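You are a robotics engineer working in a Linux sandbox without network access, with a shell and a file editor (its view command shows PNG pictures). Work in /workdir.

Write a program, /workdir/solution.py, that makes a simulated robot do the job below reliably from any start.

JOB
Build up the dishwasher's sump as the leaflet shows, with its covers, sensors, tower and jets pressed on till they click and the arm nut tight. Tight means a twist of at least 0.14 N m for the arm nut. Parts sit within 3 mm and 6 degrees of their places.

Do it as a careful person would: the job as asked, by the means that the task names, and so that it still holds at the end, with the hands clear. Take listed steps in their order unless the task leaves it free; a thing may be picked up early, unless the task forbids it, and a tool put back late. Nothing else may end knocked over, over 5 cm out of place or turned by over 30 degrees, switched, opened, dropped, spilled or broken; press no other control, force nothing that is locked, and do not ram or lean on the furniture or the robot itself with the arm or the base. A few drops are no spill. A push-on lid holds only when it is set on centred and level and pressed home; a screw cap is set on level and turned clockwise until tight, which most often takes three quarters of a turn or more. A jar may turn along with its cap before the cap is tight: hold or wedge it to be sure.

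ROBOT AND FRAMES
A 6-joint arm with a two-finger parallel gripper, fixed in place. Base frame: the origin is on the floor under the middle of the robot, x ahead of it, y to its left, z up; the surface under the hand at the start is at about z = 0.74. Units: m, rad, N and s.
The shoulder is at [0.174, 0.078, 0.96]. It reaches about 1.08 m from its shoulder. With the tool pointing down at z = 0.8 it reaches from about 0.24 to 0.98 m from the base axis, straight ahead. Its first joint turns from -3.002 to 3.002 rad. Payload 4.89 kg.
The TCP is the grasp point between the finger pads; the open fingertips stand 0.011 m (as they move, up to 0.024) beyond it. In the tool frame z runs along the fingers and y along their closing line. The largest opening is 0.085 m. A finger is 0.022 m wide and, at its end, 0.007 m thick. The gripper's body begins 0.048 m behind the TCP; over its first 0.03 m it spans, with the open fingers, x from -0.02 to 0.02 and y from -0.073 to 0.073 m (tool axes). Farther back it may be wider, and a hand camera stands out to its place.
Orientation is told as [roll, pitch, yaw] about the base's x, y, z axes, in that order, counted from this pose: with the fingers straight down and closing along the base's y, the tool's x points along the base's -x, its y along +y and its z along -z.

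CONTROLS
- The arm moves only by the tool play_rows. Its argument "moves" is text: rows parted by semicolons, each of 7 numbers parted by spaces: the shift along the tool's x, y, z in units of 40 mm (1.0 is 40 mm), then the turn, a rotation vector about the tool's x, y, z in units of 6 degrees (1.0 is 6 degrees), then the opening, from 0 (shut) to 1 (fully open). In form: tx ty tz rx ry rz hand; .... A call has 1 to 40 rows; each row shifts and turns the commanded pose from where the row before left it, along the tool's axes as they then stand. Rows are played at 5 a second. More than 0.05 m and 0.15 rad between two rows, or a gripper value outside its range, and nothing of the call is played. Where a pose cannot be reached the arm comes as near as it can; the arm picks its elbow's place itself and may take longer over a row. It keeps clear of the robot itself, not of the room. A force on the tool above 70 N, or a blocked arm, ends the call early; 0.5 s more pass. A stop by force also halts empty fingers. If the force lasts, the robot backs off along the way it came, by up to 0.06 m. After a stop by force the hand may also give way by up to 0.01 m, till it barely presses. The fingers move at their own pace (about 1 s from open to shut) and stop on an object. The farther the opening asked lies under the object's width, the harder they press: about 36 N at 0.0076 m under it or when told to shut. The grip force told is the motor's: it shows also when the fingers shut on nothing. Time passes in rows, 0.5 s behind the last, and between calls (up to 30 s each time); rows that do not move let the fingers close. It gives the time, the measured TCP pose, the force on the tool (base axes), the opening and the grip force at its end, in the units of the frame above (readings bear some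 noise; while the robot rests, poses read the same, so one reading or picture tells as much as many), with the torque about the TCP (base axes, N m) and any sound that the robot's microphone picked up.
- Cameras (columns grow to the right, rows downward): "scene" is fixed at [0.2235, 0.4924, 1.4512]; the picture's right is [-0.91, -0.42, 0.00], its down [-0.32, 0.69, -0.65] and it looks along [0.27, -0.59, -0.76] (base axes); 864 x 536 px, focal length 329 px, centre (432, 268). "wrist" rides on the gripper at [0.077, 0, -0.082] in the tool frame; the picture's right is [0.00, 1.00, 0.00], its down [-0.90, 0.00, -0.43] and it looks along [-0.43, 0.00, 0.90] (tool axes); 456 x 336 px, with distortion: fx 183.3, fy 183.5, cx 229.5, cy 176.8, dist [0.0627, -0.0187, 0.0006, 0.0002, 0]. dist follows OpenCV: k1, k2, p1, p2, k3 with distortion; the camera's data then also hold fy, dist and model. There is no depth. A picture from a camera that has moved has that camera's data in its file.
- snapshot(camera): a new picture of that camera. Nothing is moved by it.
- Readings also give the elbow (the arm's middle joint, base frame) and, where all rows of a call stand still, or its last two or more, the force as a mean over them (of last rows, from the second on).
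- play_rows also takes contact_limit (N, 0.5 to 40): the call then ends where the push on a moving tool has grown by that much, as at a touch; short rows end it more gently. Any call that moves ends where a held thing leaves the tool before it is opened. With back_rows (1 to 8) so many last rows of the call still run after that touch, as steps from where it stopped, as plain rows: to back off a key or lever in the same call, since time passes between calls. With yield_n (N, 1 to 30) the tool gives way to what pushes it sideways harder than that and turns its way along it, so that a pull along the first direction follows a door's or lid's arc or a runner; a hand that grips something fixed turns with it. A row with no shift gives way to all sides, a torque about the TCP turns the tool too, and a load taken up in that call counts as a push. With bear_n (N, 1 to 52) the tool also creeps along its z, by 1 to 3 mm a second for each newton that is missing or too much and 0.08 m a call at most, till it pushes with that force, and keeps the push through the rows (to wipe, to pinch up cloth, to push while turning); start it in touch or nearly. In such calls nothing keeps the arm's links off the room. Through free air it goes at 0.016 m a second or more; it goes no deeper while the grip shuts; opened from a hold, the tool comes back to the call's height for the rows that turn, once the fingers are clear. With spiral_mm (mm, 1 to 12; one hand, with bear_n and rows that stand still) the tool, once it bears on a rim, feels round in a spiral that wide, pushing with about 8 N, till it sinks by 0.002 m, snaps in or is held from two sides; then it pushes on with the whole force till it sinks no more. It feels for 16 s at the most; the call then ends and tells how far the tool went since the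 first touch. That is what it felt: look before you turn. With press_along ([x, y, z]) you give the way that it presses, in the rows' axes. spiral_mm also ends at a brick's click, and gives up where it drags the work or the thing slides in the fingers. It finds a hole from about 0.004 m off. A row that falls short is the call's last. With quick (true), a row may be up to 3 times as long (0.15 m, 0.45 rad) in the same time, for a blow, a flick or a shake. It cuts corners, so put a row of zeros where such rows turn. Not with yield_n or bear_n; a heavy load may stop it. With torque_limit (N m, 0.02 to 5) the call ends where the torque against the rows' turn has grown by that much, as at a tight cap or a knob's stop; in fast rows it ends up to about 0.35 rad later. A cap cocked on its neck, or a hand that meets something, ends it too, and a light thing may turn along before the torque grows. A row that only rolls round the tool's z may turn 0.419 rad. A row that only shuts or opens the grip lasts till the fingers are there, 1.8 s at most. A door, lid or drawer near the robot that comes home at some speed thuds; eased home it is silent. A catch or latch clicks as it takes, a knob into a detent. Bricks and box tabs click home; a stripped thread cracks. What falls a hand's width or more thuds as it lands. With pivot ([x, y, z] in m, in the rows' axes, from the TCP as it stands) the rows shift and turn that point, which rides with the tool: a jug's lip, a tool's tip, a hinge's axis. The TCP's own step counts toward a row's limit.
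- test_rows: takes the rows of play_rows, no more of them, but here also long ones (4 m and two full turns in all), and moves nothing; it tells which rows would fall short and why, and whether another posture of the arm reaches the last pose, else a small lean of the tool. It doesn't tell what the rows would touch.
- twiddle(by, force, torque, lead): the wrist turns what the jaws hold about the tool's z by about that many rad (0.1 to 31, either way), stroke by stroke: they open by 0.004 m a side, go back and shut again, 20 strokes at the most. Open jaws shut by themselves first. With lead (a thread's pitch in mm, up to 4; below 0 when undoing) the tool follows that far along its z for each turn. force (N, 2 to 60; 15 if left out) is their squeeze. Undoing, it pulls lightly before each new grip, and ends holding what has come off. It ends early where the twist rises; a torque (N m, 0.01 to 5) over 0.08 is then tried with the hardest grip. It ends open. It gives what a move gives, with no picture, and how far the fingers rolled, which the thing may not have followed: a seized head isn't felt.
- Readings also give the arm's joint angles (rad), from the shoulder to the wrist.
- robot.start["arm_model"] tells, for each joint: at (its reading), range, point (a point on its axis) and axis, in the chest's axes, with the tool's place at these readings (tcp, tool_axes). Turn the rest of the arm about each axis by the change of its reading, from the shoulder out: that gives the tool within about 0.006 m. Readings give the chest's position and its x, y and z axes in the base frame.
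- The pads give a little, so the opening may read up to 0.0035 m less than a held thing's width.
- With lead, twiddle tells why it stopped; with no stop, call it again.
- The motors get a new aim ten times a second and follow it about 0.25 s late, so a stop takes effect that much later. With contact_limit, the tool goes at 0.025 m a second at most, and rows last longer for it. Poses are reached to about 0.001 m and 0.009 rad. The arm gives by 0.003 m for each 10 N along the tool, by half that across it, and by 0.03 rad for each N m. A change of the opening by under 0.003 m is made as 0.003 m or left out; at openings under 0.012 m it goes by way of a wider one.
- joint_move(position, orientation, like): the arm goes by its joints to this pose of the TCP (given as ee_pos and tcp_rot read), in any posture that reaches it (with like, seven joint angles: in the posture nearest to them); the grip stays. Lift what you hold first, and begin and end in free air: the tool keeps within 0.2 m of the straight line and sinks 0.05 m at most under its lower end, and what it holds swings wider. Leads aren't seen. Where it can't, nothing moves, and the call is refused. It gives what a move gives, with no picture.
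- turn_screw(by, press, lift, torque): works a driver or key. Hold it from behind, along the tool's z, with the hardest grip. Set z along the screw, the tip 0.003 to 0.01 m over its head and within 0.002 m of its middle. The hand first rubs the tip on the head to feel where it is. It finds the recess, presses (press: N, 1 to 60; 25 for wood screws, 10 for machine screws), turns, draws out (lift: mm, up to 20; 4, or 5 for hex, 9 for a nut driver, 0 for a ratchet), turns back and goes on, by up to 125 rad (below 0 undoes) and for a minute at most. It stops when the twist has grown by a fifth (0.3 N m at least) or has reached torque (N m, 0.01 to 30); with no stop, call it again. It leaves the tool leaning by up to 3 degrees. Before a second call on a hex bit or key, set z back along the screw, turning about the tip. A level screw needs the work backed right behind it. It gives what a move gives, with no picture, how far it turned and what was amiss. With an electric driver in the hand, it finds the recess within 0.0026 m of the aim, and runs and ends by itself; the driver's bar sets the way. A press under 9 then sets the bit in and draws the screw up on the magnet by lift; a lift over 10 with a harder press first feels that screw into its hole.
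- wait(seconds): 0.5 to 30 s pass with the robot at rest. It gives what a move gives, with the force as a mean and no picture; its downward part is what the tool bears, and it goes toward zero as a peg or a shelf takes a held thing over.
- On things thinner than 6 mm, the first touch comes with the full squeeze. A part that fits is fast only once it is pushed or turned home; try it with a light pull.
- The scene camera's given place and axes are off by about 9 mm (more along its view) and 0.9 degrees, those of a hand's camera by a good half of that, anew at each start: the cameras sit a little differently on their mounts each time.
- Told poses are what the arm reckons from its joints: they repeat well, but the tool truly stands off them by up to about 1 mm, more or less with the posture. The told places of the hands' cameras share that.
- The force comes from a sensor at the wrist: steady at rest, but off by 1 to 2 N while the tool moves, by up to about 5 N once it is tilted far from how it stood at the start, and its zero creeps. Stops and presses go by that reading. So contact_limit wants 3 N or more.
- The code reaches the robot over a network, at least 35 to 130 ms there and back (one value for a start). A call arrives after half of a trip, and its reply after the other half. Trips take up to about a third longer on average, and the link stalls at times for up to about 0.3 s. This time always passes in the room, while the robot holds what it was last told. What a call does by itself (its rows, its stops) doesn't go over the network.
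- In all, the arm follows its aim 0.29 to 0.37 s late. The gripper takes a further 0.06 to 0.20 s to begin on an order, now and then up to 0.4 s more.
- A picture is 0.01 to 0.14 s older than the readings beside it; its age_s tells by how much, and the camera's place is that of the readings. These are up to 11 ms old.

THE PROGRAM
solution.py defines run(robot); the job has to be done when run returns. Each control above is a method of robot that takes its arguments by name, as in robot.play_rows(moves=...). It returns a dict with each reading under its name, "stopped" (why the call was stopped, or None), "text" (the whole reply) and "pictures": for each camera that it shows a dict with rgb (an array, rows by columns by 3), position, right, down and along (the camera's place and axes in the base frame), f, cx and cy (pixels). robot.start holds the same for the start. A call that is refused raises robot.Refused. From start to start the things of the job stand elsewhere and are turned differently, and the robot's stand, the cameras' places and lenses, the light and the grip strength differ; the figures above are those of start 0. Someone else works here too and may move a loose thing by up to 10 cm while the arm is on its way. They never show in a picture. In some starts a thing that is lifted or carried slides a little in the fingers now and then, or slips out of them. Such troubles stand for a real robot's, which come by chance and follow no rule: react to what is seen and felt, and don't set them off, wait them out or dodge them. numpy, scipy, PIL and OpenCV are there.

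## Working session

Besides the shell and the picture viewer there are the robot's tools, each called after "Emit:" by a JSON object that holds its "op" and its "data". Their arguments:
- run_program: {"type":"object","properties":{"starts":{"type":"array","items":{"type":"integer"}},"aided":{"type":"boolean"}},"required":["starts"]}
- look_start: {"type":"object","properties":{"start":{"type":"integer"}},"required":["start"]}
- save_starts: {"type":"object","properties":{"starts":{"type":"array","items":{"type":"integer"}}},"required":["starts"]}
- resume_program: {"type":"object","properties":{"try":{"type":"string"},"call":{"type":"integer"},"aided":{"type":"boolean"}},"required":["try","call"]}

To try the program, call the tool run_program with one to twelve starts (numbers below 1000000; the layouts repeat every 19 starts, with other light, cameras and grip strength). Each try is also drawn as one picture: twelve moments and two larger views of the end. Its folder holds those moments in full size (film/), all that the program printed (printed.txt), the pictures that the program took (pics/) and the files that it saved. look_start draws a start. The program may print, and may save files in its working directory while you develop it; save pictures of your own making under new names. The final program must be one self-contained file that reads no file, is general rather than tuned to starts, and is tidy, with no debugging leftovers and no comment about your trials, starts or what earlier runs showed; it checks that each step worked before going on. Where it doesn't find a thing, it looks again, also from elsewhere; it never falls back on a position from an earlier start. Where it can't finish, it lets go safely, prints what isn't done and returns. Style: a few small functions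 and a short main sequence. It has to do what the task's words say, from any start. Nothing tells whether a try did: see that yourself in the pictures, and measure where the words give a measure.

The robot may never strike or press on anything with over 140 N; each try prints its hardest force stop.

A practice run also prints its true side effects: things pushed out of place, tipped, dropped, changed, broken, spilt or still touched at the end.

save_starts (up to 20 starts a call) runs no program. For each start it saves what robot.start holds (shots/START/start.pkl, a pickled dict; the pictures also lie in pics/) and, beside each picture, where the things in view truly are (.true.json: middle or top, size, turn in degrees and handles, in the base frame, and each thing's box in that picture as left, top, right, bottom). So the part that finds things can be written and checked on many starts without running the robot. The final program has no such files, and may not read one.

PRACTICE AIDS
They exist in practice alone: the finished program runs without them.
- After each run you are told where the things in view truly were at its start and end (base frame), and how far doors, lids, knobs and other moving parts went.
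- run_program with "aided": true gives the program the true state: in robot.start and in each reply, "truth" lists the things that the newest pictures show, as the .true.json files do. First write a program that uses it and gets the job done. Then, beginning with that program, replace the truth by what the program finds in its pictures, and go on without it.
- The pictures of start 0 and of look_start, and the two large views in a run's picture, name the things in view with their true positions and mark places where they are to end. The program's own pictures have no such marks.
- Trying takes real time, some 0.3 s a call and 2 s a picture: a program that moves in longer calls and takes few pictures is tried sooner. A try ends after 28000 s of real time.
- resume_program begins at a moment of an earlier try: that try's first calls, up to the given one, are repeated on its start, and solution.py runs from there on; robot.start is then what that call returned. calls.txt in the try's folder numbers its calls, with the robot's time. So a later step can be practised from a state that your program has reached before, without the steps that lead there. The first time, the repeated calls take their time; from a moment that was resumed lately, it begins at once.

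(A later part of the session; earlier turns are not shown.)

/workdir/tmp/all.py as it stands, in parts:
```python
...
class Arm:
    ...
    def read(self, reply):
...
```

View /workdir/tmp/nut.png

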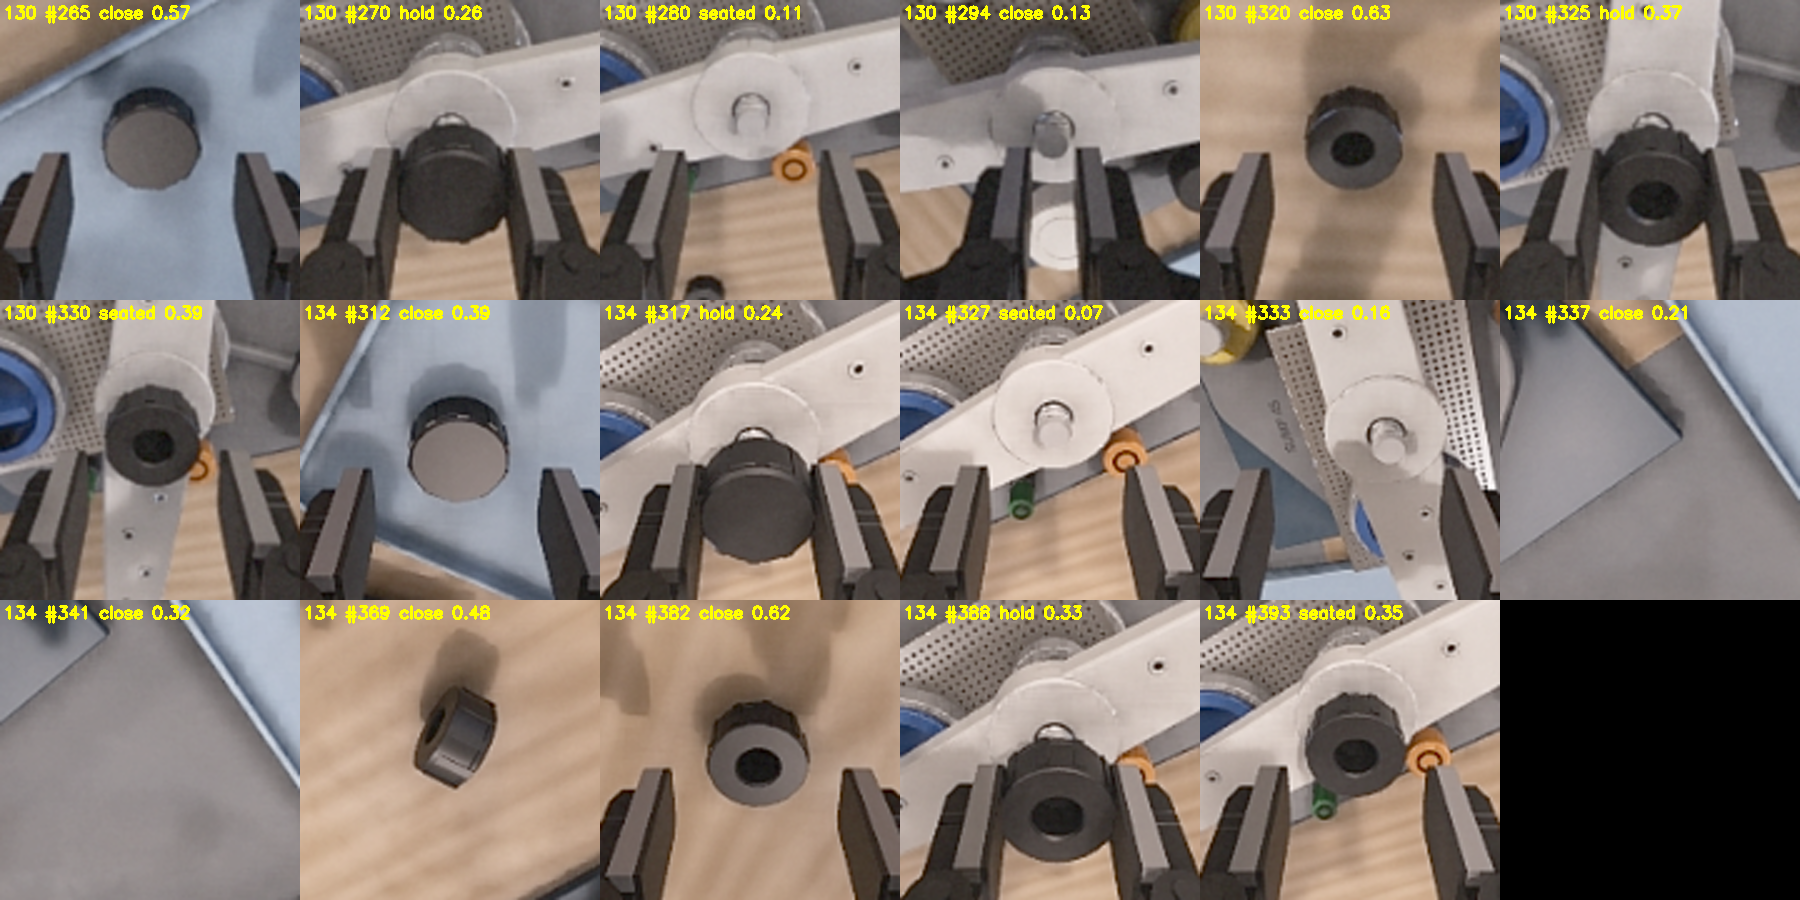

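```bash
cd /workdir; for s in 130 134 135; do echo == $s; n=$(grep -n "hold arm nut" runs/037_start$s/log.txt | head -1 | cut -d: -f1); tail -n +$n runs/037_start$s/log.txt | awk '{print} /seated/{exit}' | cut -c1-170; done; cat > tmp/perchstat.py <<'E'
import glob,re
for f in sorted(glob.glob('runs/0*/log.txt')):
    if int(f[5:8])<24: continue
    t=open(f).read()
    for m in re.finditer(r'  hold arm nut.*?  seated arm nut[^\n]*\n',t,re.S):
        b=m.group(0); miss=re.findall(r'miss \[(.*?)\]',b)
        last=re.findall(r'p\((.*?)\) y(\S+) l(\S+)',b)
        print(f[5:17], len(miss), miss[-1] if miss else '', '|', b.split('\n')[0][15:], '|', b.strip().split('\n')[-1][17:], '| y', last[-1][1], 'l', last[-1][2])
E
python tmp/perchstat.py | awk '{print}' | cut -c1-120 | tail -70
```

```text
== 130
  hold arm nut 0.26 0.38 1 1
  sump 0.44 [-0.   0.3] -0.02
   #271 t489 w1916 play n2  p(717.3 334.9 160.5) y165 l-0 F[0.3, -0.5, 0.5] T0.000 g30.1/35 
   #272 t491 w1929 play n7  p(716.8 335.0 149.2) y165 l-0 F[-0.1, -0.3, 0.2] T0.010 g30.1/34 
  miss [0.4 0.2]
   #273 t492 w1940 play n2  p(716.8 335.0 149.3) y165 l-0 F[0.1, -0.6, 0.1] T0.010 g30.1/35 
  miss [0.4 0.2]
   #274 t493 w1952 play n2  p(717.5 335.7 149.4) y165 l-0 F[0.0, -0.5, 0.1] T0.010 g30.1/34 
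  miss [-0.3 -0.5]
   #275 t494 w1964 play n2  p(717.5 334.2 149.4) y165 l-0 F[0.4, -0.1, 0.3] T0.020 g30.1/35 
  miss [-0.3  1. ]
   #276 t495 w1975 play n2  p(717.8 335.8 149.3) y165 l-0 F[-0.3, -0.7, 0.2] T0.000 g30.1/35 
  miss [-0.6 -0.6]
   #277 t496 w1986 play n2  p(717.1 334.8 149.2) y165 l-0 F[-0.1, -0.6, 0.2] T-0.010 g30.1/35 
   #278 t497 w1993 play n1  p(717.1 334.9 149.2) y165 l-0 F[0.4, -0.4, 0.6] T0.000 g36.8/0 
   #279 t498 w1997 play n4  p(717.0 334.9 173.4) y165 l-0 F[0.5, -0.7, 0.1] T-0.010 g36.8/0 
   #280 snapshot
  seated arm nut 0.11 [ 0.5  2.2 -0. ] 0
== 134
  hold arm nut 0.24 0.35 1 1
  sump 0.37 [0.1 0. ] -0.03
   #318 t593 w2391 play n2  p(743.0 282.9 159.9) y155 l0 F[-0.1, -0.4, -1.2] T0.010 g30.0/61 
   #319 t595 w2404 play n7  p(742.9 282.8 148.6) y155 l0 F[-0.5, -0.6, -1.0] T0.030 g30.0/61 
  miss [-0.2  0.5]
   #320 t596 w2417 play n2  p(742.9 282.8 148.7) y155 l0 F[-0.4, -0.5, -0.8] T0.020 g30.0/60 
  miss [-0.2  0.5]
   #321 t597 w2431 play n2  p(742.4 284.0 148.6) y155 l0 F[-0.1, -0.5, -0.9] T0.020 g30.0/61 
  miss [ 0.3 -0.7]
   #322 t598 w2445 play n2  p(743.1 283.8 148.7) y155 l0 F[-0.3, -0.8, -0.9] T0.000 g30.0/60 
  miss [-0.4 -0.5]
   #323 t599 w2459 play n2  p(742.8 282.7 148.8) y155 l0 F[-0.3, -0.6, -1.0] T0.010 g30.0/61 
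  miss [-0.1  0.6]
   #324 t600 w2472 play n2  p(742.8 282.7 148.8) y155 l0 F[-0.6, -0.5, -1.1] T0.000 g30.0/60 
   #325 t602 w2484 play n1  p(741.9 283.4 148.9) y155 l0 F[0.1, -0.6, -0.7] T0.020 g36.9/0 
   #326 t604 w2490 play n4  p(742.2 283.9 173.8) y155 l0 F[-0.2, -0.6, -1.3] T0.000 g36.9/0 
   #327 snapshot
  seated arm nut 0.07 [7.5 9.5 0. ] 0.12
== 135
  hold arm nut 0.36 0.36 0 0
  sump 0.44 [-0.4 -0.2] 0.0
   #258 t472 w1832 play n2  p(655.9 188.0 159.4) y160 l0 F[0.7, 0.4, -0.3] T-0.010 g29.2/47 
   #259 t474 w1847 play n7  p(656.1 188.0 148.8) y160 l0 F[0.3, -0.2, 0.0] T0.000 g29.2/47 
  miss [-1.2 -0.2]
   #260 t475 w1860 play n2  p(654.4 187.6 148.7) y160 l0 F[0.4, -0.3, 0.0] T0.000 g29.2/46 
  miss [0.5 0.2]
   #261 t476 w1872 play n2  p(654.4 187.7 148.7) y160 l0 F[0.6, -0.1, -0.1] T0.000 g29.2/47 
  miss [0.5 0.1]
   #262 t477 w1886 play n2  p(655.4 188.0 148.6) y160 l0 F[0.0, -0.6, 0.1] T-0.010 g29.7/47 
  miss [-0.5 -0.2]
   #263 t478 w1899 play n2  p(655.4 188.0 148.6) y160 l0 F[-0.1, -0.3, 0.1] T-0.010 g29.7/46 
  miss [-0.5 -0.2]
   #264 t479 w1912 play n2  p(654.8 187.7 148.6) y160 l0 F[1.2, 0.2, -0.2] T-0.010 g29.7/47 
   #265 t481 w1922 play n1  p(654.8 187.8 148.6) y159 l0 F[0.7, -0.2, 0.0] T-0.010 g37.3/0 
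   #266 t482 w1926 play n3  p(655.0 187.7 172.2) y159 l0 F[0.6, -0.1, 0.2] T-0.020 g37.3/0 
   #267 snapshot
  seated arm nut 0.39 [-0.5  0.5  0. ] 0
026_start74/ 0  | 0.3 0.31 -1 0 | 0.37 [-0.6 -0.2  0. ] 0 | y 169 l -0
026_start75/ 0  | 0.29 0.35 1 0 | 0.35 [-0.5  0.4 -0. ] 0 | y 172 l -0
026_start76/ 0  | 0.07 0.24 -1 0 | 0.33 [-0.8 -0.5 -0. ] 0 | y 153 l 0
026_start77/ 0  | 0.28 0.38 1 1 | 0.46 [-0.6 -0.5 -0. ] 0 | y 155 l -0
026_start78/ 0  | 0.31 0.34 -1 0 | 0.4 [-0.8  0.1 -0. ] 0 | y 159 l -0
026_start79/ 0  | 0.35 0.35 0 0 | 0.38 [-0.4 -0.6 -0. ] 0 | y 154 l 0
026_start80/ 0  | 0.23 0.28 -1 0 | 0.43 [ 0.  -0.6  0. ] 0 | y 178 l 0
027_start60/ 0  | 0.4 0.38 1 0 | 0.44 [-0.2 -0.4 -0. ] 0 | y 154 l 0
027_start81/ 0  | 0.32 0.32 0 0 | 0.44 [-0.4  0.1  0. ] 0 | y 169 l -0
027_start82/ 0  | 0.13 0.32 -1 0 | 0.45 [-0.3  0.2 -0. ] 0 | y 163 l 0
027_start83/ 0  | 0.29 0.29 0 0 | 0.42 [-0.  -0.2  0. ] 0 | y 153 l -0
027_start84/ 0  | 0.28 0.29 -1 0 | 0.39 [ 0.3 -0.1 -0. ] 0 | y 161 l -0
027_start85/ 0  | 0.36 0.33 -1 0 | 0.35 [0.1 0.4 0. ] 0 | y 151 l 0
027_start86/ 0  | 0.28 0.28 0 0 | 0.06 [-0.8 11.   0. ] 0.12 | y 165 l 0
027_start86/ 0  | 0.31 0.42 1 1 | 0.42 [-0.3 -0.8  0. ] 0 | y 165 l 0
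027_start87/ 0  | 0.31 0.31 0 0 | 0.4 [ 0.1 -0.2  0. ] 0 | y 172 l -0
027_start88/ 0  | 0.36 0.25 -1 0 | 0.41 [-0.9  0.3 -0. ] 0 | y 168 l 0
027_start89/ 0  | 0.35 0.35 0 0 | 0.46 [ 0.4 -1.  -0. ] 0 | y 164 l 0
027_start90/ 0  | 0.36 0.36 0 0 | 0.35 [ 0.1 -0.2  0. ] 0 | y 156 l -0
027_start91/ 0  | 0.32 0.39 1 0 | 0.4 [-0.1 -1.   0. ] 0 | y 166 l -0
028_start39/ 2  0.2 -0.3 | 0.34 0.34 0 0 | 0.4 [-0.1 -1.3 -0. ] 0 | y 155 l -0
028_start49/ 1 0.  0.1 | 0.35 0.39 1 0 | 0.43 [-0.2  0.   0. ] 0 | y 172 l -0
028_start53/ 1 -0.1 -0.1 | 0.36 0.36 0 0 | 0.43 [-0.6  0.2 -0. ] 0 | y 166 l 0
028_start54/ 1 -0.2 -0.3 | 0.3 0.4 1 1 | 0.39 [-0.5 -0.5 -0. ] 0 | y 164 l 0
028_start56/ 1 -0.1 -0.1 | 0.32 0.32 0 0 | 0.44 [-0.5  0.3  0. ] 0 | y 172 l 0
028_start61/ 5 0.1 0.3 | 0.2 0.27 -1 0 | 0.51 [ 0.1 -0.  -0. ] 0 | y 177 l -0
028_start63/ 1 -0.1  0.2 | 0.09 0.35 -1 0 | 0.41 [-0.2  0.2  0. ] 0 | y 162 l 0
028_start69/ 1 0.1 0.3 | 0.34 0.22 -1 0 | 0.35 [-0.1 -1.  -0. ] 0 | y 167 l -0
028_start86/ 1  0.3 -0.3 | 0.36 0.36 0 0 | 0.32 [ 0.3 -0.7 -0. ] 0 | y 165 l 0
028_start87/ 3 -0.3  0.2 | 0.29 0.39 1 1 | 0.46 [-0.1 -0.1 -0. ] 0 | y 173 l 0
028_start91/ 5  0.9 -0.2 | 0.34 0.34 0 0 | 0.41 [-0.3 -0.   0. ] 0 | y 167 l -0
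029_start39/ 3 0.3 0.  | 0.33 0.33 0 0 | 0.4 [-0.2 -0.6  0. ] 0 | y 155 l -0
029_start54/ 3  0.3 -0.3 | 0.28 0.36 1 0 | 0.41 [-0.4  0.2  0. ] 0 | y 164 l -0
029_start56/ 3  0.2 -0.2 | 0.32 0.32 0 0 | 0.45 [-0.8  0.7 -0. ] 0 | y 173 l 0
029_start58/ 2  0.1 -0.2 | 0.35 0.35 0 0 | 0.38 [-1.3 -0.2 -0. ] 0 | y 156 l 0
029_start60/ 1  0.3 -0.1 | 0.3 0.38 1 0 | 0.43 [-0.  -0.8 -0. ] 0 | y 154 l 0
029_start61/ 1 -0.1 -0.2 | 0.34 0.29 -1 0 | 0.47 [-0.1 -0.1 -0. ] 0 | y 177 l 0
029_start82/ 3 0.3 0.  | 0.31 0.37 1 0 | 0.07 [ 7.1 -9.9 -0. ] 0.12 | y 162 l -0
029_start82/ 5 -0.6 -0.  | 0.06 0.23 -1 0 | 0.3 [ 6.  -7.5 -0. ] 0.12 | y 162 l 0
029_start82/ 5 0.3 0.4 | 0.32 0.32 0 0 | 0.25 [ 3.2  1.  -0. ] 0 | y 162 l 0
029_start86/ 1 -0.2 -0.1 | 0.02 0.15 9 9 | 0.4 [-0.5  0.3 -0. ] 0 | y 166 l 0
029_start87/ 4  0.  -0.2 | 0.28 0.45 1 1 | 0.42 [0.4 0.7 0. ] 0 | y 173 l 0
029_start91/ 3  0.3 -0.2 | 0.32 0.32 0 0 | 0.43 [-0.1 -1.4 -0. ] 0 | y 166 l 0
030_start100 1 -0.2  0.1 | 0.33 0.39 1 0 | 0.41 [-0.2 -0.3 -0. ] 0 | y 169 l -0
030_start101 1 0.  0.1 | 0.34 0.34 0 0 | 0.42 [-0.5  0.4  0. ] 0 | y 162 l 0
030_start102 1 -0.1 -0.1 | 0.09 0.34 -1 0 | 0.44 [ 0.4 -0.3 -0. ] 0 | y 153 l 0
030_start103 4 -0.2  0.3 | 0.28 0.33 -1 0 | 0.42 [-0.4  0.1 -0. ] 0 | y 161 l 0
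030_start104 4 -0.3  0.1 | 0.3 0.4 1 0 | 0.44 [0.3 0.5 0. ] 0 | y 151 l 0
030_start105 5 0.3 0.4 | 0.4 0.4 0 0 | 0.43 [0.  0.2 0. ] 0 | y 165 l -0
030_start106 1 -0.1  0.1 | 0.29 0.42 1 1 | 0.37 [-1.2 -1.1  0. ] 0 | y 172 l 0
030_start107 5 0.6 1.  | 0.39 0.28 -1 0 | 0.39 [-0.2 -0.6  0. ] 0 | y 168 l -0
030_start108 5 -0.3  0.2 | 0.33 0.33 0 0 | 0.4 [-0.1  0.4  0. ] 0 | y 165 l 0
030_start109 1 -0.2 -0.2 | 0.33 0.33 0 0 | 0.33 [-0.3 -0.1  0. ] 0 | y 156 l 0
030_start110 5 -0.3 -0.8 | 0.29 0.25 -1 0 | 0.39 [ 0.2 -0.1  0. ] 0 | y 166 l -0
030_start111 1 0.3 0.2 | 0.37 0.37 0 0 | 0.43 [ 0.7 -0.1  0. ] 0 | y 164 l 0
037_start124 3  0.2 -0.2 | 0.32 0.32 0 0 | 0.42 [ 0.5 -0.9 -0. ] 0 | y 165 l 0
037_start125 1 -0.  0. | 0.3 0.35 1 0 | 0.47 [-0.2  0.  -0. ] 0 | y 172 l 0
037_start126 1  0.  -0.3 | 0.38 0.26 -1 0 | 0.43 [ 0.5 -0.6 -0. ] 0 | y 168 l 0
037_start127 1 -0.2 -0.3 | 0.27 0.27 0 0 | 0.37 [0.3 0.1 0. ] 0 | y 165 l -0
037_start128 1 -0.2 -0.1 | 0.34 0.34 0 0 | 0.47 [ 0.8  1.  -0. ] 0 | y 156 l 0
037_start129 1 0.1 0.1 | 0.28 0.33 -1 0 | 0.38 [-0.8 -0.3  0. ] 0 | y 166 l -0
037_start130 5 -0.6 -0.6 | 0.26 0.38 1 1 | 0.11 [ 0.5  2.2 -0. ] 0 | y 165 l -0
037_start130 1 -0.  -0.1 | 0.37 0.37 0 0 | 0.39 [-0.3  0.  -0. ] 0 | y 165 l -0
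037_start131 5  0.3 -0.1 | 0.29 0.29 0 0 | 0.37 [-0.9 -0.   0. ] 0 | y 169 l 0
037_start132 5 0.2 0.4 | 0.29 0.43 1 1 | 0.25 [ 1.4  9.5 -0. ] 0.12 | y 172 l 0
037_start132 2 -0.3  0.  | 0.29 0.46 2 2 | 0.45 [-1.   0.1  0. ] 0 | y 172 l 0
037_start133 5 -0.4 -0.2 | 0.2 0.34 1 1 | 0.38 [-1. -0. -0.] 0 | y 153 l -0
037_start134 5 -0.1  0.6 | 0.24 0.35 1 1 | 0.07 [7.5 9.5 0. ] 0.12 | y 155 l 0
037_start134 1 -0.1 -0.3 | 0.33 0.33 0 0 | 0.35 [-0.4  0.5 -0. ] 0 | y 155 l 0
037_start135 5 -0.5 -0.2 | 0.36 0.36 0 0 | 0.39 [-0.5  0.5  0. ] 0 | y 159 l 0
```

```bash
cd /workdir; cat build.sh; grep -l -i "nut" tmp/*.py | xargs ls -lt | awk '{print $5,$8,$9}' | head -20; for s in 132 135; do echo == $s; n=$(grep -n "grip arm nut" runs/037_start$s/log.txt | head -1 | cut -d: -f1); tail -n +$n runs/037_start$s/log.txt | grep -v '^   #' | awk '{print} /skew/{exit}' | cut -c1-130; done; grep -c "pop" runs/037_*/log.txt | tr '\n' ' '
```

```text
#!/bin/sh
cd /workdir
cat src/0_head.py src/1_shapes.py src/1b_parts.py src/2_vision.py src/2b_search.py src/3_arm.py src/4_plan.py src/5_cell.py src/6_steps.py > tmp/all.py
if [ "$1" = final ]; then grep -v '# dev$' tmp/all.py > solution.py; else cat tmp/all.py $1 src/dev.py > solution.py; fi
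python -m py_compile solution.py && wc -l solution.py
471 21:29 tmp/perchstat.py
918 21:29 tmp/nutpics.py
89273 19:55 tmp/all.py
1551 18:09 tmp/inspect_end.py
86876 17:25 tmp/solution_run032.py
15870 15:53 tmp/e.py
971 13:13 tmp/nut3.py
744 13:12 tmp/nut2.py
756 13:11 tmp/nut1.py
662 13:11 tmp/v82.py
1019 11:42 tmp/exp8.py
1281 08:56 tmp/exp7.py
1919 08:56 tmp/e2.py
1738 08:54 tmp/kin.py
600 08:52 tmp/yaws.py
4613 06:49 tmp/e1.py
2297 06:38 tmp/exp.py
1538 06:38 tmp/exp6.py
615 03:10 tmp/a.py
2535 02:37 tmp/exp5.py
== 132
  grip arm nut [643.4 528.1  30.3 -90.    0. ] 36 True [700. 334. 147. 172.   0.] [ 0.   0.  26.3] 0
  hold arm nut 0.29 0.43 1 1
  sump 0.42 [-0.  -0.3] -0.16
  miss [0.3 0.5]
  miss [-0.6 -0.3]
  miss [-0.6 -0.3]
  miss [0.2 0.4]
  miss [0.2 0.4]
  seated arm nut 0.25 [ 1.4  9.5 -0. ] 0.12
arm nut: it does not sit right
  close arm nut 0.61 [700.8 333.2 118.8] 0.2 33 shift [-4.5  0.  -3. ]
  close arm nut 0.49 [700.9 333.5 117.3] 1.7 34 shift [ 0.2 -0.  -1.5]
  grip arm nut [715.8 332.3 138.9  -4.9  35. ] 43 False [521. 349.  26.  -0.   1.] [-0.1  0.  26.3] 0
  close arm nut 0.62 [520.  348.5   0. ] -0.0 0 shift [-0.2 -0.5  0. ]
  grip arm nut [520.  348.5  26.3 -60.    0. ] 43 True [700. 333. 147. 172.   0.] [-0.   0.  26.3] 0
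  hold arm nut 0.29 0.46 2 2
  sump 0.43 [-0.2  0. ] -0.04
  miss [0.5 0.5]
  miss [-0.3  0. ]
  seated arm nut 0.45 [-1.   0.1  0. ] 0
  X spin 119.2 [-0.8 -0.2  4.6] 6 False
  X spin 117.7 [-0.7 -0.4  4.4] 6 False
  X spin 116.4 [-1.6 -0.7  6. ] 6 False
  X spin 115.0 [-3.2 -1.7  6.8] 6 False
  X spin 113.7 [-2.4 -3.8  7. ] 6 False
  X spin 112.3 [-1.1 -1.6  4.6] 6 False
  X spin 111.2 [2.1 1.5 5.6] 6 False
  X spin 111.2 [1.1 2.9 5.2] 9 False
  X tight 0.22 False [-1.2  0.2  5.7] False
  X tight 0.26 False [-2.1  0.4  6.1] False
  X spin 111.1 [-2.1  0.4  6.1] 12 False
  sump 0.47 [ 0.2 -0.2] -0.07
  skew 1.43 0.44 [-0.   0.3]
== 135
  grip arm nut [579.9 453.   30.3  15.    0. ] 43 True [656. 188. 147. 160.   0.] [ 0.   0.  26.3] 0
  hold arm nut 0.36 0.36 0 0
  sump 0.44 [-0.4 -0.2] 0.0
  miss [-1.2 -0.2]
  miss [0.5 0.2]
  miss [0.5 0.1]
  miss [-0.5 -0.2]
  miss [-0.5 -0.2]
  seated arm nut 0.39 [-0.5  0.5  0. ] 0
  X spin 118.6 [-0.7 -0.9  4.7] 6 False
  X spin 117.2 [-1.6 -0.3  6. ] 6 False
  X spin 115.8 [-0.2  0.1  6.4] 6 False
  X spin 114.3 [3.  0.7 3.4] 6 False
  X spin 112.9 [-0.7  0.4  4.7] 6 False
  X spin 111.5 [0.5 2.1 3.7] 6 False
  X spin 110.5 [0.2 1.  6.6] 6 False
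  X spin 110.6 [-0.3  1.1  3.9] 9 False
  X tight 0.22 False [-1.1  0.   7.4] False
  X tight 0.26 False [-1.5  0.9  6.4] False
  X spin 110.8 [-1.5  0.9  6.4] 12 False
  sump 0.43 [ 0.3 -0.2] 0.02
  skew -2.35 0.37 [ 0.3 -0.4]
runs/037_start124/log.txt:0 runs/037_start125/log.txt:0 runs/037_start126/log.txt:0 runs/037_start127/log.txt:0 runs/037_start128/log.txt:0 runs/037_start129/log.txt:0 runs/037_start130/log.txt:0 runs/037_start131/log.txt:0 runs/037_start132/log.txt:0 runs/037_start133/log.txt:0 runs/037_start134/log.txt:0 runs/037_start135/log.txt:0 
```

```bash
cd /workdir; cat src/2b_search.py
```

```text
# ---------------------------------------------------------------- finding things

def tilt(place):
    return np.degrees(np.arccos(np.clip(place[2, 2], -1, 1)))


def middle(thing, place=None):
    return carry(thing.place if place is None else place, thing.shape.middle)


def centred(thing, turn, point):
    """The place of the thing that is turned so, with its middle at the point."""
    return frame(*point - middle(thing, turn)) @ turn


def top_of(thing):
    return carry(thing.place, thing.shape.corners)[:, 2].max()


def distance(things, points):
    """Distance of each point from the nearest of the things and the table."""
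    nearest = points[..., 2]
    for thing in things:
        nearest = np.minimum(nearest, thing.shape.distance(carry(np.linalg.inv(thing.place), points)))
    return nearest


def floor(things, point):
    """The height of the surface that a thing at this point stands on; thin walls don't count."""
    heights = np.arange(0, 130, 0.5)
    columns = np.array([level(np.tile(point[:2] + shift, (len(heights), 1)), 0) + np.outer(heights, (0, 0, 1))
                        for shift in ((3, 3), (-3, -3), (3, -3), (-3, 3))])
    return ((distance(things, columns) < 0.01) * heights).max(1).min()


def overlaps(thing, place, others):
    """Whether the thing at this place would share its room with one of the others."""
    core = carry(place, thing.shape.middle + 0.5 * (thing.shape.corners[::3] - thing.shape.middle))
    return any((prism_distance(other.shape.prisms, carry(np.linalg.inv(other.place), core)).min(-1) < 0).mean() > 0.2
               for other in others)


def colour_match(views, thing, place):
    """How much more the thing's outline is filled with its colour than what lies round it."""
    inside, outside = [np.zeros(3)], [np.zeros(1)]
    for view in views:
        blocks = [view.project(carry(place, np.vstack([level(rim, bottom), level(rim, top)])))
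                  for rim, bottom, top in thing.shape.walls if bottom >= thing.bare]
        pixels = np.vstack(blocks)
        low, high = np.maximum(pixels.min(0) - 8, 0).astype(int), np.maximum(pixels.max(0) + 8, 0).astype(int)
        window = np.s_[low[1]:high[1], low[0]:high[0]]
        free, tint = view.free[window], view.tint(thing.colour)[window]
        if free.any():
            mask = np.zeros_like(free)
            for block in blocks:
                cv2.fillConvexPoly(mask, cv2.convexHull((block - low).round().astype(np.int32)), 1)
            inside.append(tint[mask * free > 0])
            outside.append(tint[(cv2.dilate(mask, np.ones((13, 13))) - cv2.dilate(mask, np.ones((5, 5)))) * free > 0])
    return np.concatenate(inside).mean() - 0.7 * np.concatenate(outside).mean()


def match(views, thing, place):
    """How well the thing at this place explains the pictures; edges and colour both have to fit."""
    edges, share = agreement(views, thing.shape, place)
    return np.sqrt(max(edges, 0) * max(colour_match(views, thing, place), 0)) * min(1, 2 * share)


def colour_plan(views, colour, grid):
    """How much the points of the grid have the colour in the pictures that show them."""
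    pixels = [view.project(grid) for view in views]
    seen = np.array([sample(view.free, at) for view, at in zip(views, pixels)])
    tints = [sample(view.tint(colour), at) for view, at in zip(views, pixels)]
    return ((seen * tints).sum(0) + 0.01) / (seen.sum(0) + 0.03)


def proposals(views, thing, box, others, count):
    """The places in the box (low corner, high corner) where most of the thing's colour is, clear of the others."""
    shape = thing.shape
    step = float(np.clip(shape.radius / 12, 2, 5))
    grid = np.stack(np.meshgrid(*[np.arange(low, high, step) for low, high in zip(*box)], [3]), -1)[:, :, 0]
    heights = (12, 32, 52, 72, 92) if thing.astray else (shape.middle[2], shape.height)[:1 + (shape.radius < 30)]
    plans = {z: colour_plan(views, thing.colour, grid + (0, 0, z)) for z in heights}
    for plan, other in product(plans.values(), others):
        rim = cv2.convexHull(((carry(other.place, other.shape.corners)[:, :2] - box[0]) / step).astype(np.int32))
        cv2.fillConvexPoly(plan, rim, 0)
    span = np.arange(-int(shape.radius / step + 5), int(shape.radius / step + 6)) * step
    patch = np.stack(np.meshgrid(span, span, [0]), -1)[:, :, 0]
    tries, scores = list(product(np.arange(0, 180, 4) if thing.wide else [0], plans)), []
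    for yaw, z in tries:
        off = plan_distance(shape.prisms, carry(frame(yaw=-yaw), patch)[..., None, :2]).min(-1)
        inner, ring = off < 0, (off > step) & (off < 4 * step)
        scores.append(cv2.filter2D(plans[z], -1, inner / inner.sum() - 0.9 * ring / ring.sum()))
    best, which, found = np.max(scores, 0), np.argmax(scores, 0), []
    least = max(0.08, 0.3 * best.max())
    while len(found) < count and best.max() > least:
        at = np.unravel_index(best.argmax(), best.shape)
        yaw, z = tries[which[at]]
        found.append(frame(*grid[at][:2], z + 3, yaw))
        best[np.hypot(*(grid - grid[at])[..., :2].transpose(2, 0, 1)) < np.clip(1.5 * shape.radius, 15, 100)] = 0
    return found


def set_down(thing, point, ground, yaw, pitch=0.0, height=0.0):
    """The thing's place with its middle over the point."""
    place = frame(0, 0, floor(ground, point) + height, yaw, pitch)
    place[:2, 3] = point[:2] - middle(thing, place)[:2]
    return place


def snug(views, thing, places, ground, span):
    """The best fit of the thing near any of the places, at rest on the ground, and its score."""
    step = 1.0 if span < 15 else 2.0
    tries = sorted((scan(views, thing, place, span, step) for place in places), key=lambda found: -found[0])
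    fits = []
    for _, place in tries[:2]:
        start = min(places, key=lambda start: np.abs(start - place)[:3, :3].sum())
        sink = floor(ground, middle(thing, place)) - floor(ground, middle(thing, start))
        if sink:
            place = scan(views, thing, nudged(place, np.eye(6)[2] * sink), 6, 1)[1]
        place = refine(views, thing.shape, place, SLIDE_AND_TURN if thing.period or tilt(place) > 1 else SLIDE)
        fits.append((match(views, thing, place), place))
    return best_of(fits)


def in_sight(views, thing, place):
    return [view for view in views if view.shows(carry(place, thing.shape.corners)).mean() > 0.3]


def attitudes(thing, yaw):
    """All the ways that a fallen thing may be turned; a wide one runs about along that yaw."""
    if thing.wide:
        rolls = 0, 22, -22, 90, -90, 180
        turns = product(range(0, thing.period, 180), (-7, -3.5, 0, 3.5, 7), range(-24, 25, 8), rolls)
        return [frame(yaw=yaw + flip + turn, pitch=pitch) @ rolled(roll) for flip, turn, pitch, roll in turns]
    return [frame(yaw=yaw, pitch=pitch) for pitch in range(0, 181, 15)
            for yaw in np.linspace(0, 360, 1 + int(23.9 * np.sin(np.radians(pitch))), endpoint=False)]


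def tumbled_fit(views, thing, point, yaw, ground, span):
    """The best fit of the thing in any attitude with its middle near the point, and its score."""
    ray = np.sum([(point - view.eye) / np.linalg.norm(point - view.eye) for view in views], 0)
    axes = np.linalg.svd(ray[None])[2] * [[2], [1], [1]]
    tries = [scan(views, thing, centred(thing, turn, point), span, span / 5, axes) for turn in attitudes(thing, yaw)]
    tries, fits = [place for _, place in sorted(tries, key=lambda found: -found[0])], []
    upright, upturned = [place for place in tries if tilt(place) < 80], [place for place in tries if tilt(place) > 80]
    for place in upright[:4] + upturned[:6]:
        spins = [0] if thing.wide else range(0, max(thing.period, 1), 15)
        place = best_of(scan(views, thing, place @ frame(yaw=spin), 2, 1, axes) for spin in spins)[1]
        for _ in range(3):
            place = refine(views, thing.shape, place, np.eye(6))
        afloat = abs(distance(ground, carry(place, thing.shape.corners)).min())
        flipped = tilt(place) > 100 and thing.shape.height < thing.shape.radius
        score = match(views, thing, place) - (0.06 + 0.1 * flipped + min(max(afloat - 3, 0) / 50, 0.15))
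        fits.append((score, place if tilt(place) > 5 else frame(*place[:3, 3], heading(place))))
    return best_of(fits)


def best_fit(views, thing, guess, ground, span, enough=CLEAR_MATCH):
    """The thing's score and place near the guess: upright if that fits well, else in one of its rests, or tumbled."""
    point, sight = guess[:3, 3], in_sight(views, thing, guess)
    yaws = heading(guess) + np.array((-3, 0, 3, 177, 180, 183) if thing.wide else range(0, max(thing.period, 1), 15))
    start = set_down(thing, point, ground, 0)
    fits = [snug(sight, thing, [turned(frame(z=lift) @ start, yaw) for yaw in yaws], ground, span)
            for lift in {0, thing.propped}]
    if thing.seat and max(score for score, _ in fits) < enough:
        for pitch, height in thing.shape.rests():
            start = set_down(thing, point, ground, 0, pitch, height)
            turns = yaws if pitch == 180 else range(0, 360, 15)
            places = [frame(*point, yaw) @ frame(*-point) @ start for yaw in turns]
            score, place = snug(sight, thing, places, ground, span)
            fits.append((score - (0.1 if pitch == 180 else 0.04), place))
        if thing.astray and sight:
            fits.append(tumbled_fit(sight, thing, point, heading(guess), ground, max(span, 14)))
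    return best_of(fits)


def right_way_round(views, probe, place):
    """The lying probe's place or its reverse, whichever fits better. Its steel tip has faint edges, but it glints."""
    tip = np.array(list(product((-3, 0, 3), np.arange(-3, 4, 1.5), np.arange(1, 6, 1.5))))
    reverse = refine(views, probe.shape, place @ frame(z=probe.bare + probe.shape.height, pitch=180), SLIDE_AND_TURN)

    def glint(points):
        return sum(np.ptp(sample(view.rgb, view.project(points)).mean(-1)) / np.median(view.small) for view in views)

    return max(place, reverse, key=lambda way: match(views, probe, way) + 0.05 * glint(carry(way, tip)))


def likely_places(views, thing, box, ground, others):
    """Where in the box to try the thing: where its colour is and, if it went astray, round about where it did."""
    def promise(guess):
        place = set_down(thing, guess[:3, 3], ground, heading(guess))
        return scan(in_sight(views, thing, place), thing, place, 22 if thing.shape.radius > 28 else 12, 2)[0]

    if not thing.astray:
        guesses = proposals(views, thing, box, others + ground[:1], 6 if thing.wide else 16)
        return guesses if thing.wide else sorted(guesses, key=promise)[-4:]
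    alike = [other for other in others if KIN.get(other.colour, other.colour) == KIN.get(thing.colour, thing.colour)]
    guesses = proposals(views, thing, box, [other for other in alike if not (thing.wide and other.fitted)], 10)
    points = [np.add(thing.astray, shift) for shift in product((-38, 0, 38), repeat=2)] * (not thing.wide)
    return guesses + [frame(*point, floor(ground, point) + thing.shape.middle[2]) for point in points]


def search(views, thing, box, ground, others):
    """Scores and places, the best first, of what looks like the thing in the box."""
    span = 22 if thing.shape.radius > 28 or thing.astray else 12
    fits = [best_fit(views, thing, guess, ground, span) for guess in likely_places(views, thing, box, ground, others)]

    def doubt(point):
        """A thing is seldom far from where it went astray, and shadows on the sump look much like a dark one."""
        shadowy = thing.colour in ("dark", "black") and floor(ground, point) > 5
        return min(np.hypot(*point[:2] - thing.astray), 200) / 1400 + 0.1 * shadowy if thing.astray else 0

    fits = [fit for fit in fits if not overlaps(thing, fit[1], others)]
    return sorted(fits, key=lambda fit: doubt(middle(thing, fit[1])) - fit[0])
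```

```bash
cd /workdir; for f in exp5 exp6 exp8 nut3; do echo "## $f"; cat tmp/$f.py; done | cut -c1-200; sed -n '/^def scan/,/^def calibrate/p' src/2_vision.py; grep -n "^class View" -A62 src/2_vision.py | grep -A4 "def \(cover\|project\|shows\|tint\)" | cut -c1-140 | head -30
```

```text
## exp5

def run(robot):
    import pickle
    cell = Cell(robot); arm = cell.arm
    survey(cell)
    rng = np.random.default_rng(int(cell.gain[0] * 1e6))
    built = rng.random() < 0.55
    for name in ["drain cover", TOWER, "fine filter", "flat screen"] * int(built):
        install(cell, cell.part(name))
    names = ["coarse filter", SPRAY_ARM, "flood float", "diverter disc", NUT, JETS[0], "arm bearing"] if built else \
        [TOWER, "fine filter", "drain cover", "flat screen", "coarse filter", SPRAY_ARM, "drain rotor", "soil sensor", "valve cap"]
    for name in names:
        part = cell.part(name)
        try:
            if part.place is None: hunt(cell, part, None)
            grip = approach(cell, part, []); take(cell, part, grip)
            put = pose_of(cell.seat_of(part) @ np.linalg.inv(grip.hold)) if not grip.home else pose_of(grip.goal @ np.linalg.inv(grip.hold))
            f = rng.uniform(0.25, 0.9); way = put - arm.pose; way[3] = wrap(way[3])
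            cell.travel(within_reach(arm.pose + f * way)); arm.move((raised(arm.pose, max(arm.pose[2], 150 if built else 120)), SLOW))
            cell.held = None; part.place = None; near = arm.pose[:3].copy()
            arm.grip(grip.width + 14); robot.wait(seconds=1.5)
            print("X drop", name, near.round(), built)
            T = []
            for x, y, yaw in ((-30, -60, 25), (-30, 60, -25)):
                cell.look_at(near[0] + x, near[1] + y, yaw, 175); T += robot.rec[-1][2]['truth']
            tn = {'spray arm': 'short spray arm'}.get(name, 'end jet' if 'jet' in name else name)
            T = [t for t in T if t['name'] == tn]
            if not T: print("X gone", name); continue
            t = min(T, key=lambda t: np.hypot(t['centre'][0] * 1000 - near[0], t['centre'][1] * 1000 - near[1]))
            c = np.array(t['centre']) * 1000 - TABLE; top = t['foot_top_z'][1] * 1000 - 740
            print("X at", name, c.round(), t['yaw'], t['tilt'], round(top))
            for yaw in (40, -40):
                pose = for_viewing(np.array([*c[:2] + rng.normal(0, 4, 2), top + 45, yaw, 0]))
                while min(clearance(cell.standing() + [cell.leaflet], pose, g) for g in (65, 85)) < 8: pose[2] += 4
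                pose[2] = max(pose[2], 105)
                cell.travel(within_reach(pose)); cell.look()
            part.place = frame(*c[:2], max(top - part.shape.height, 0), t['yaw'])
        except Trouble as e:
            print("X trouble", name, e); cell.held = None; arm.grip(85); arm.move((raised(arm.pose, 200), SLOW))
## exp6
OFF = (0.3, -0.3)
def truth(cell, tag):
    r = cell.robot.snapshot(camera="scene")
    print("X", tag, [(t['name'][:11], t['centre'], t['foot_top_z'], t.get('yaw'), t.get('tilt')) for t in r['truth'] if t['name'] in ('spray tower','arm nut')])


def creep(arm, push):
    for _ in range(9):
        if arm.load()[2] > push - 1.2:
            return True
        arm.bear(push)
    return False


def run(robot):
    cell = resumed(robot, "021_start49", 269); arm = cell.arm
    nut = cell.part(NUT)
    p = arm.pose.copy(); p[:2] += OFF
    arm.move((p, 2))
    arm.move((raised(p, 147.2), 2))
    let_go(cell, nut)
    nut.place = cell.seat_of(nut)
    truth(cell, "released")
    print("X", sits_right(cell, nut))
    reach = finger_reach(12)
    pose = np.array([*nut.place[:2, 3], top_of(nut) + reach + 2.5, 0, 0])
    pose[3] = posture(pose)[1] + 160
    arm.opening = 12
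    cell.travel(raised(pose, pose[2] + 12))
    for i, push in enumerate((6,)):
        arm.move((pose, 3))
        zero = arm.twist
        creep(arm, 4)
        stalled = not arm.play([arm.row(roll=23)] * 13, bear_n=push)
        nut.place[2, 3] = arm.pose[2] - reach - nut.shape.height
        print("X spin", push, round(nut.place[2, 3], 1), arm.load().round(1), round(arm.twist - zero, 2), round(arm.joints[-1]), arm.popped, stalled)
        pose[2] = top_of(nut) + reach + 2.5
        arm.play([arm.row((0, 0, 4))] + [arm.row()])
        arm.aim = arm.tool
        arm.play([arm.row(roll=-23)] * int((arm.joints[-1] + 165) // 23))
    truth(cell, "end")
## exp8

def truth(cell):
    r = cell.robot.snapshot(camera="wrist")
    return [(t['name'][:5], np.round(np.array(t['centre'])*1000-TABLE).tolist(), t.get('tilt')) for t in r['truth'] if t['name'] in ('spray tower','flat screen','fine filter')]

_lower, _pat, _n = lower, pat_level, []
def lower(cell, part, goal):
    if part.name == SCREEN and not _n:
        _n.append(1)
        k = int(abs(cell.sump.place[0, 3] * 1000)) % 4
        goal = [goal @ frame(1.3), goal @ frame(-1.3), goal @ frame(-34, 0, 0, 1.2) @ frame(34), goal @ frame(-34, 0, 0, -1.2) @ frame(34)][k]
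        print("  X provoke", k)
    return _lower(cell, part, goal)

def pat_level(cell, screen):
    print("  X before", truth(cell))
    ok = _pat(cell, screen)
    print("  X after", ok, truth(cell))
    return ok

def tighten(cell): pass

def run(robot):
    cell = Cell(robot); arm = cell.arm
    survey(cell)
    for name in [TOWER, "fine filter", SCREEN, "arm bearing", SPRAY_ARM, NUT]:
        install(cell, cell.part(name))
    print("X end")
## nut3
from dv import *
H=pickle.load(open('tmp/nutholds.pkl','rb'))
import re
nut=PARTS['arm nut']; ims=[]
for h in H:
    if h['run']<'025': continue
    s=h['s']; st=h['st']; v=mkview(s,st['mount'],st['gain']); place=s[1]@st['held'][1]
    a=refine([v],nut.shape,scan([v],nut,place,3,0.5)[1],SLIDE)
    b=refine([v],nut.shape,refine([v],nut.shape,a,np.eye(6)[:3]),np.eye(6)[:3])
    R=s[1][:3,:3]
    log=open(f"runs/{h['run']}/log.txt").read(); rest=log[log.index(f"#{s[4]} snap"):]
    m=re.search(r'seated arm nut (.*)',rest); spin=re.findall(r'X spin (\S+)',rest)[:3]
    print(h['run'][:3],h['run'][9:],'%.2f %.2f %.2f'%tuple(agreement([v],nut.shape,p)[0] for p in (place,a,b)),((a-place)[:3,3]@R).round(1)[:2],((b-place)[:3,3]@R).round(1),m and m.group(1),spin)
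    if h['run'] in ('029_start82','026_start59','026_start72','027_start86','029_start86','027_start82'): ims.append(crop(v,nut.shape,place,400,h['run'],pad=1.4,gain=2))
cv2.imwrite('tmp/a.png',grid(ims,5))
def scan(views, thing, place, span, step, axes=np.eye(3)[:2]):
    """The score and the place of the best shift of the thing along the axes, on a grid, by edges and colour."""
    ticks = np.arange(-(span // step), span // step + 1) * step
    shifts = np.stack(np.meshgrid(*[ticks] * len(axes)), -1).reshape(-1, len(axes))
    total, count, inner = np.zeros(len(shifts)), 0, carry(place, thing.inner)

    def moved(points):
        pixels = view.project(points)
        return pixels + np.tensordot(shifts, np.array([view.project(points + axis) - pixels for axis in axes]), 1)

    for view in views:
        points, _, normals, _ = view.edges(thing.shape, place)
        if len(points):
            few = slice(None, None, 1 + len(points) // 200)
            lines = sample(view.soft_lines, moved(points[few]))
            total += lines.reshape(len(shifts), -1) @ doubled(normals[few]).ravel()
            count += len(points[few])
            if len(inner):
                total += 0.3 * len(points[few]) * sample(view.tint(thing.colour), moved(inner)).mean(1)
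    return total.max() / (count + 8), nudged(place, np.append(shifts[total.argmax()] @ axes, np.zeros(3)))


def edge_offsets(view, pixels, normals, span):
    """For each pixel, the way along its normal to the nearest clear edge, and how much that edge counts."""
    ticks = np.arange(-span - 0.5, span + 0.6, 0.5)
    across = np.c_[normals[:, 0] ** 2, 2 * normals[:, 0] * normals[:, 1], normals[:, 1] ** 2]
    slope = (sample(view.slope, pixels[:, None] + ticks[:, None] * normals[:, None]) * across[:, None]).sum(-1)
    slope = np.sqrt(np.maximum(slope, 0))
    slope = slope[:, :-2] + 2 * slope[:, 1:-1] + slope[:, 2:]
    before, here, after = slope[:, :-2], slope[:, 1:-1], slope[:, 2:]
    peaks = (here >= before) * (here > after) * np.sqrt(here) * np.exp(-0.5 * (ticks[2:-2] / span) ** 2)
    at = np.arange(len(pixels)), peaks.argmax(1)
    bend = np.maximum(2 * here[at] - before[at] - after[at], 1e-6)
    offsets = np.clip(ticks[2:-2][at[1]] + 0.25 * (after[at] - before[at]) / bend, -span, span)
    clear = (sample(view.lines, pixels + offsets[:, None] * normals) * doubled(normals)).sum(1)
    return offsets, np.maximum(clear, 0) ** 2 * (peaks[at] > 0)


def nudged(place, change):
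    """The place after a shift (mm) and a turn about its own origin (degrees), both in the table's axes."""
    moved = place.copy()
    moved[:3, :3] = Rotation.from_rotvec(change[3:], degrees=True).as_matrix() @ place[:3, :3]
    moved[:3, 3] += change[:3]
    return moved


def change_between(start, end):
    """The shift and the turn that lead from one frame to the other, in the first one's axes."""
    move = np.linalg.inv(start) @ end
    return np.append(move[:3, 3], Rotation.from_matrix(move[:3, :3]).as_rotvec(degrees=True))


SLIDE, SLIDE_AND_TURN = np.eye(6)[[0, 1]], np.eye(6)[[0, 1, 5]]


def refine(views, shape, place, ways, mount=None):
    """Fits the shape's edges by moving it in the given ways; with a mount, that is fitted too, in place."""
    for span in (5, 4, 3, 3):
        rates, offsets, weights = [], [], []
        for view in views:
            points, pixels, normals, _ = view.edges(shape, place)
            if len(points) < 4:
                continue
            levers = points - place[:3, 3]
            moved = [view.project(points + way[:3] + np.cross(np.radians(way[3:]), levers)) for way in ways]
            if mount is not None:
                for way in np.eye(6):
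                    view.mount(mount + way)
                    moved.append(view.project(points))
                view.mount(mount)
            rates.append(((np.array(moved) - pixels) * normals).sum(-1).T)
            offset, weight = edge_offsets(view, pixels, normals, span)
            offsets.append(offset)
            weights.append(weight)
        if not rates:
            break
        rates, offsets, weights = np.vstack(rates), np.concatenate(offsets), np.concatenate(weights)
        change = np.zeros(rates.shape[1])
        for _ in range(4):
            weighted = rates.T * weights / (1 + ((offsets - rates @ change) / (0.3 * span)) ** 2)
            change = np.linalg.solve(weighted @ rates + 0.3 * np.eye(len(change)), weighted @ offsets)
        place = nudged(place, change[:len(ways)] @ ways)
        if mount is not None:
            mount += change[len(ways):]
            for view in views:
                view.mount(mount)
    return place


def best_of(fits):
    """Of fits (score, ...), the one with the highest score."""
    return max(fits, key=lambda fit: fit[0])


def turned(place, yaw):
    return nudged(place, np.array([0, 0, 0, 0, 0, yaw], float))


def calibrate(views, thing, guess):
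60-    def tint(self, colour):
61-        """How well each pixel has the colour, from 0 to 1."""
62-        if colour != self.last_tint[0]:
63-            red, green, blue = cv2.split(self.rgb * self.gain)
64-            light = red + green + blue + 30
--
77-    def project(self, points):
78-        local = (points - self.eye) @ self.turn
79-        flat = local[..., :2] / np.maximum(local[..., 2:], 1)
80-        k1, k2, p1, p2, _ = self.dist
81-        square = np.minimum((flat ** 2).sum(-1, keepdims=True), 3)
--
85-    def cover(self, points):
86-        hull = cv2.convexHull(self.project(points).astype(np.int32))
87-        cv2.fillConvexPoly(self.free, hull, 0)
88-        cv2.polylines(self.free, [hull], True, 0, 9)
89-
```

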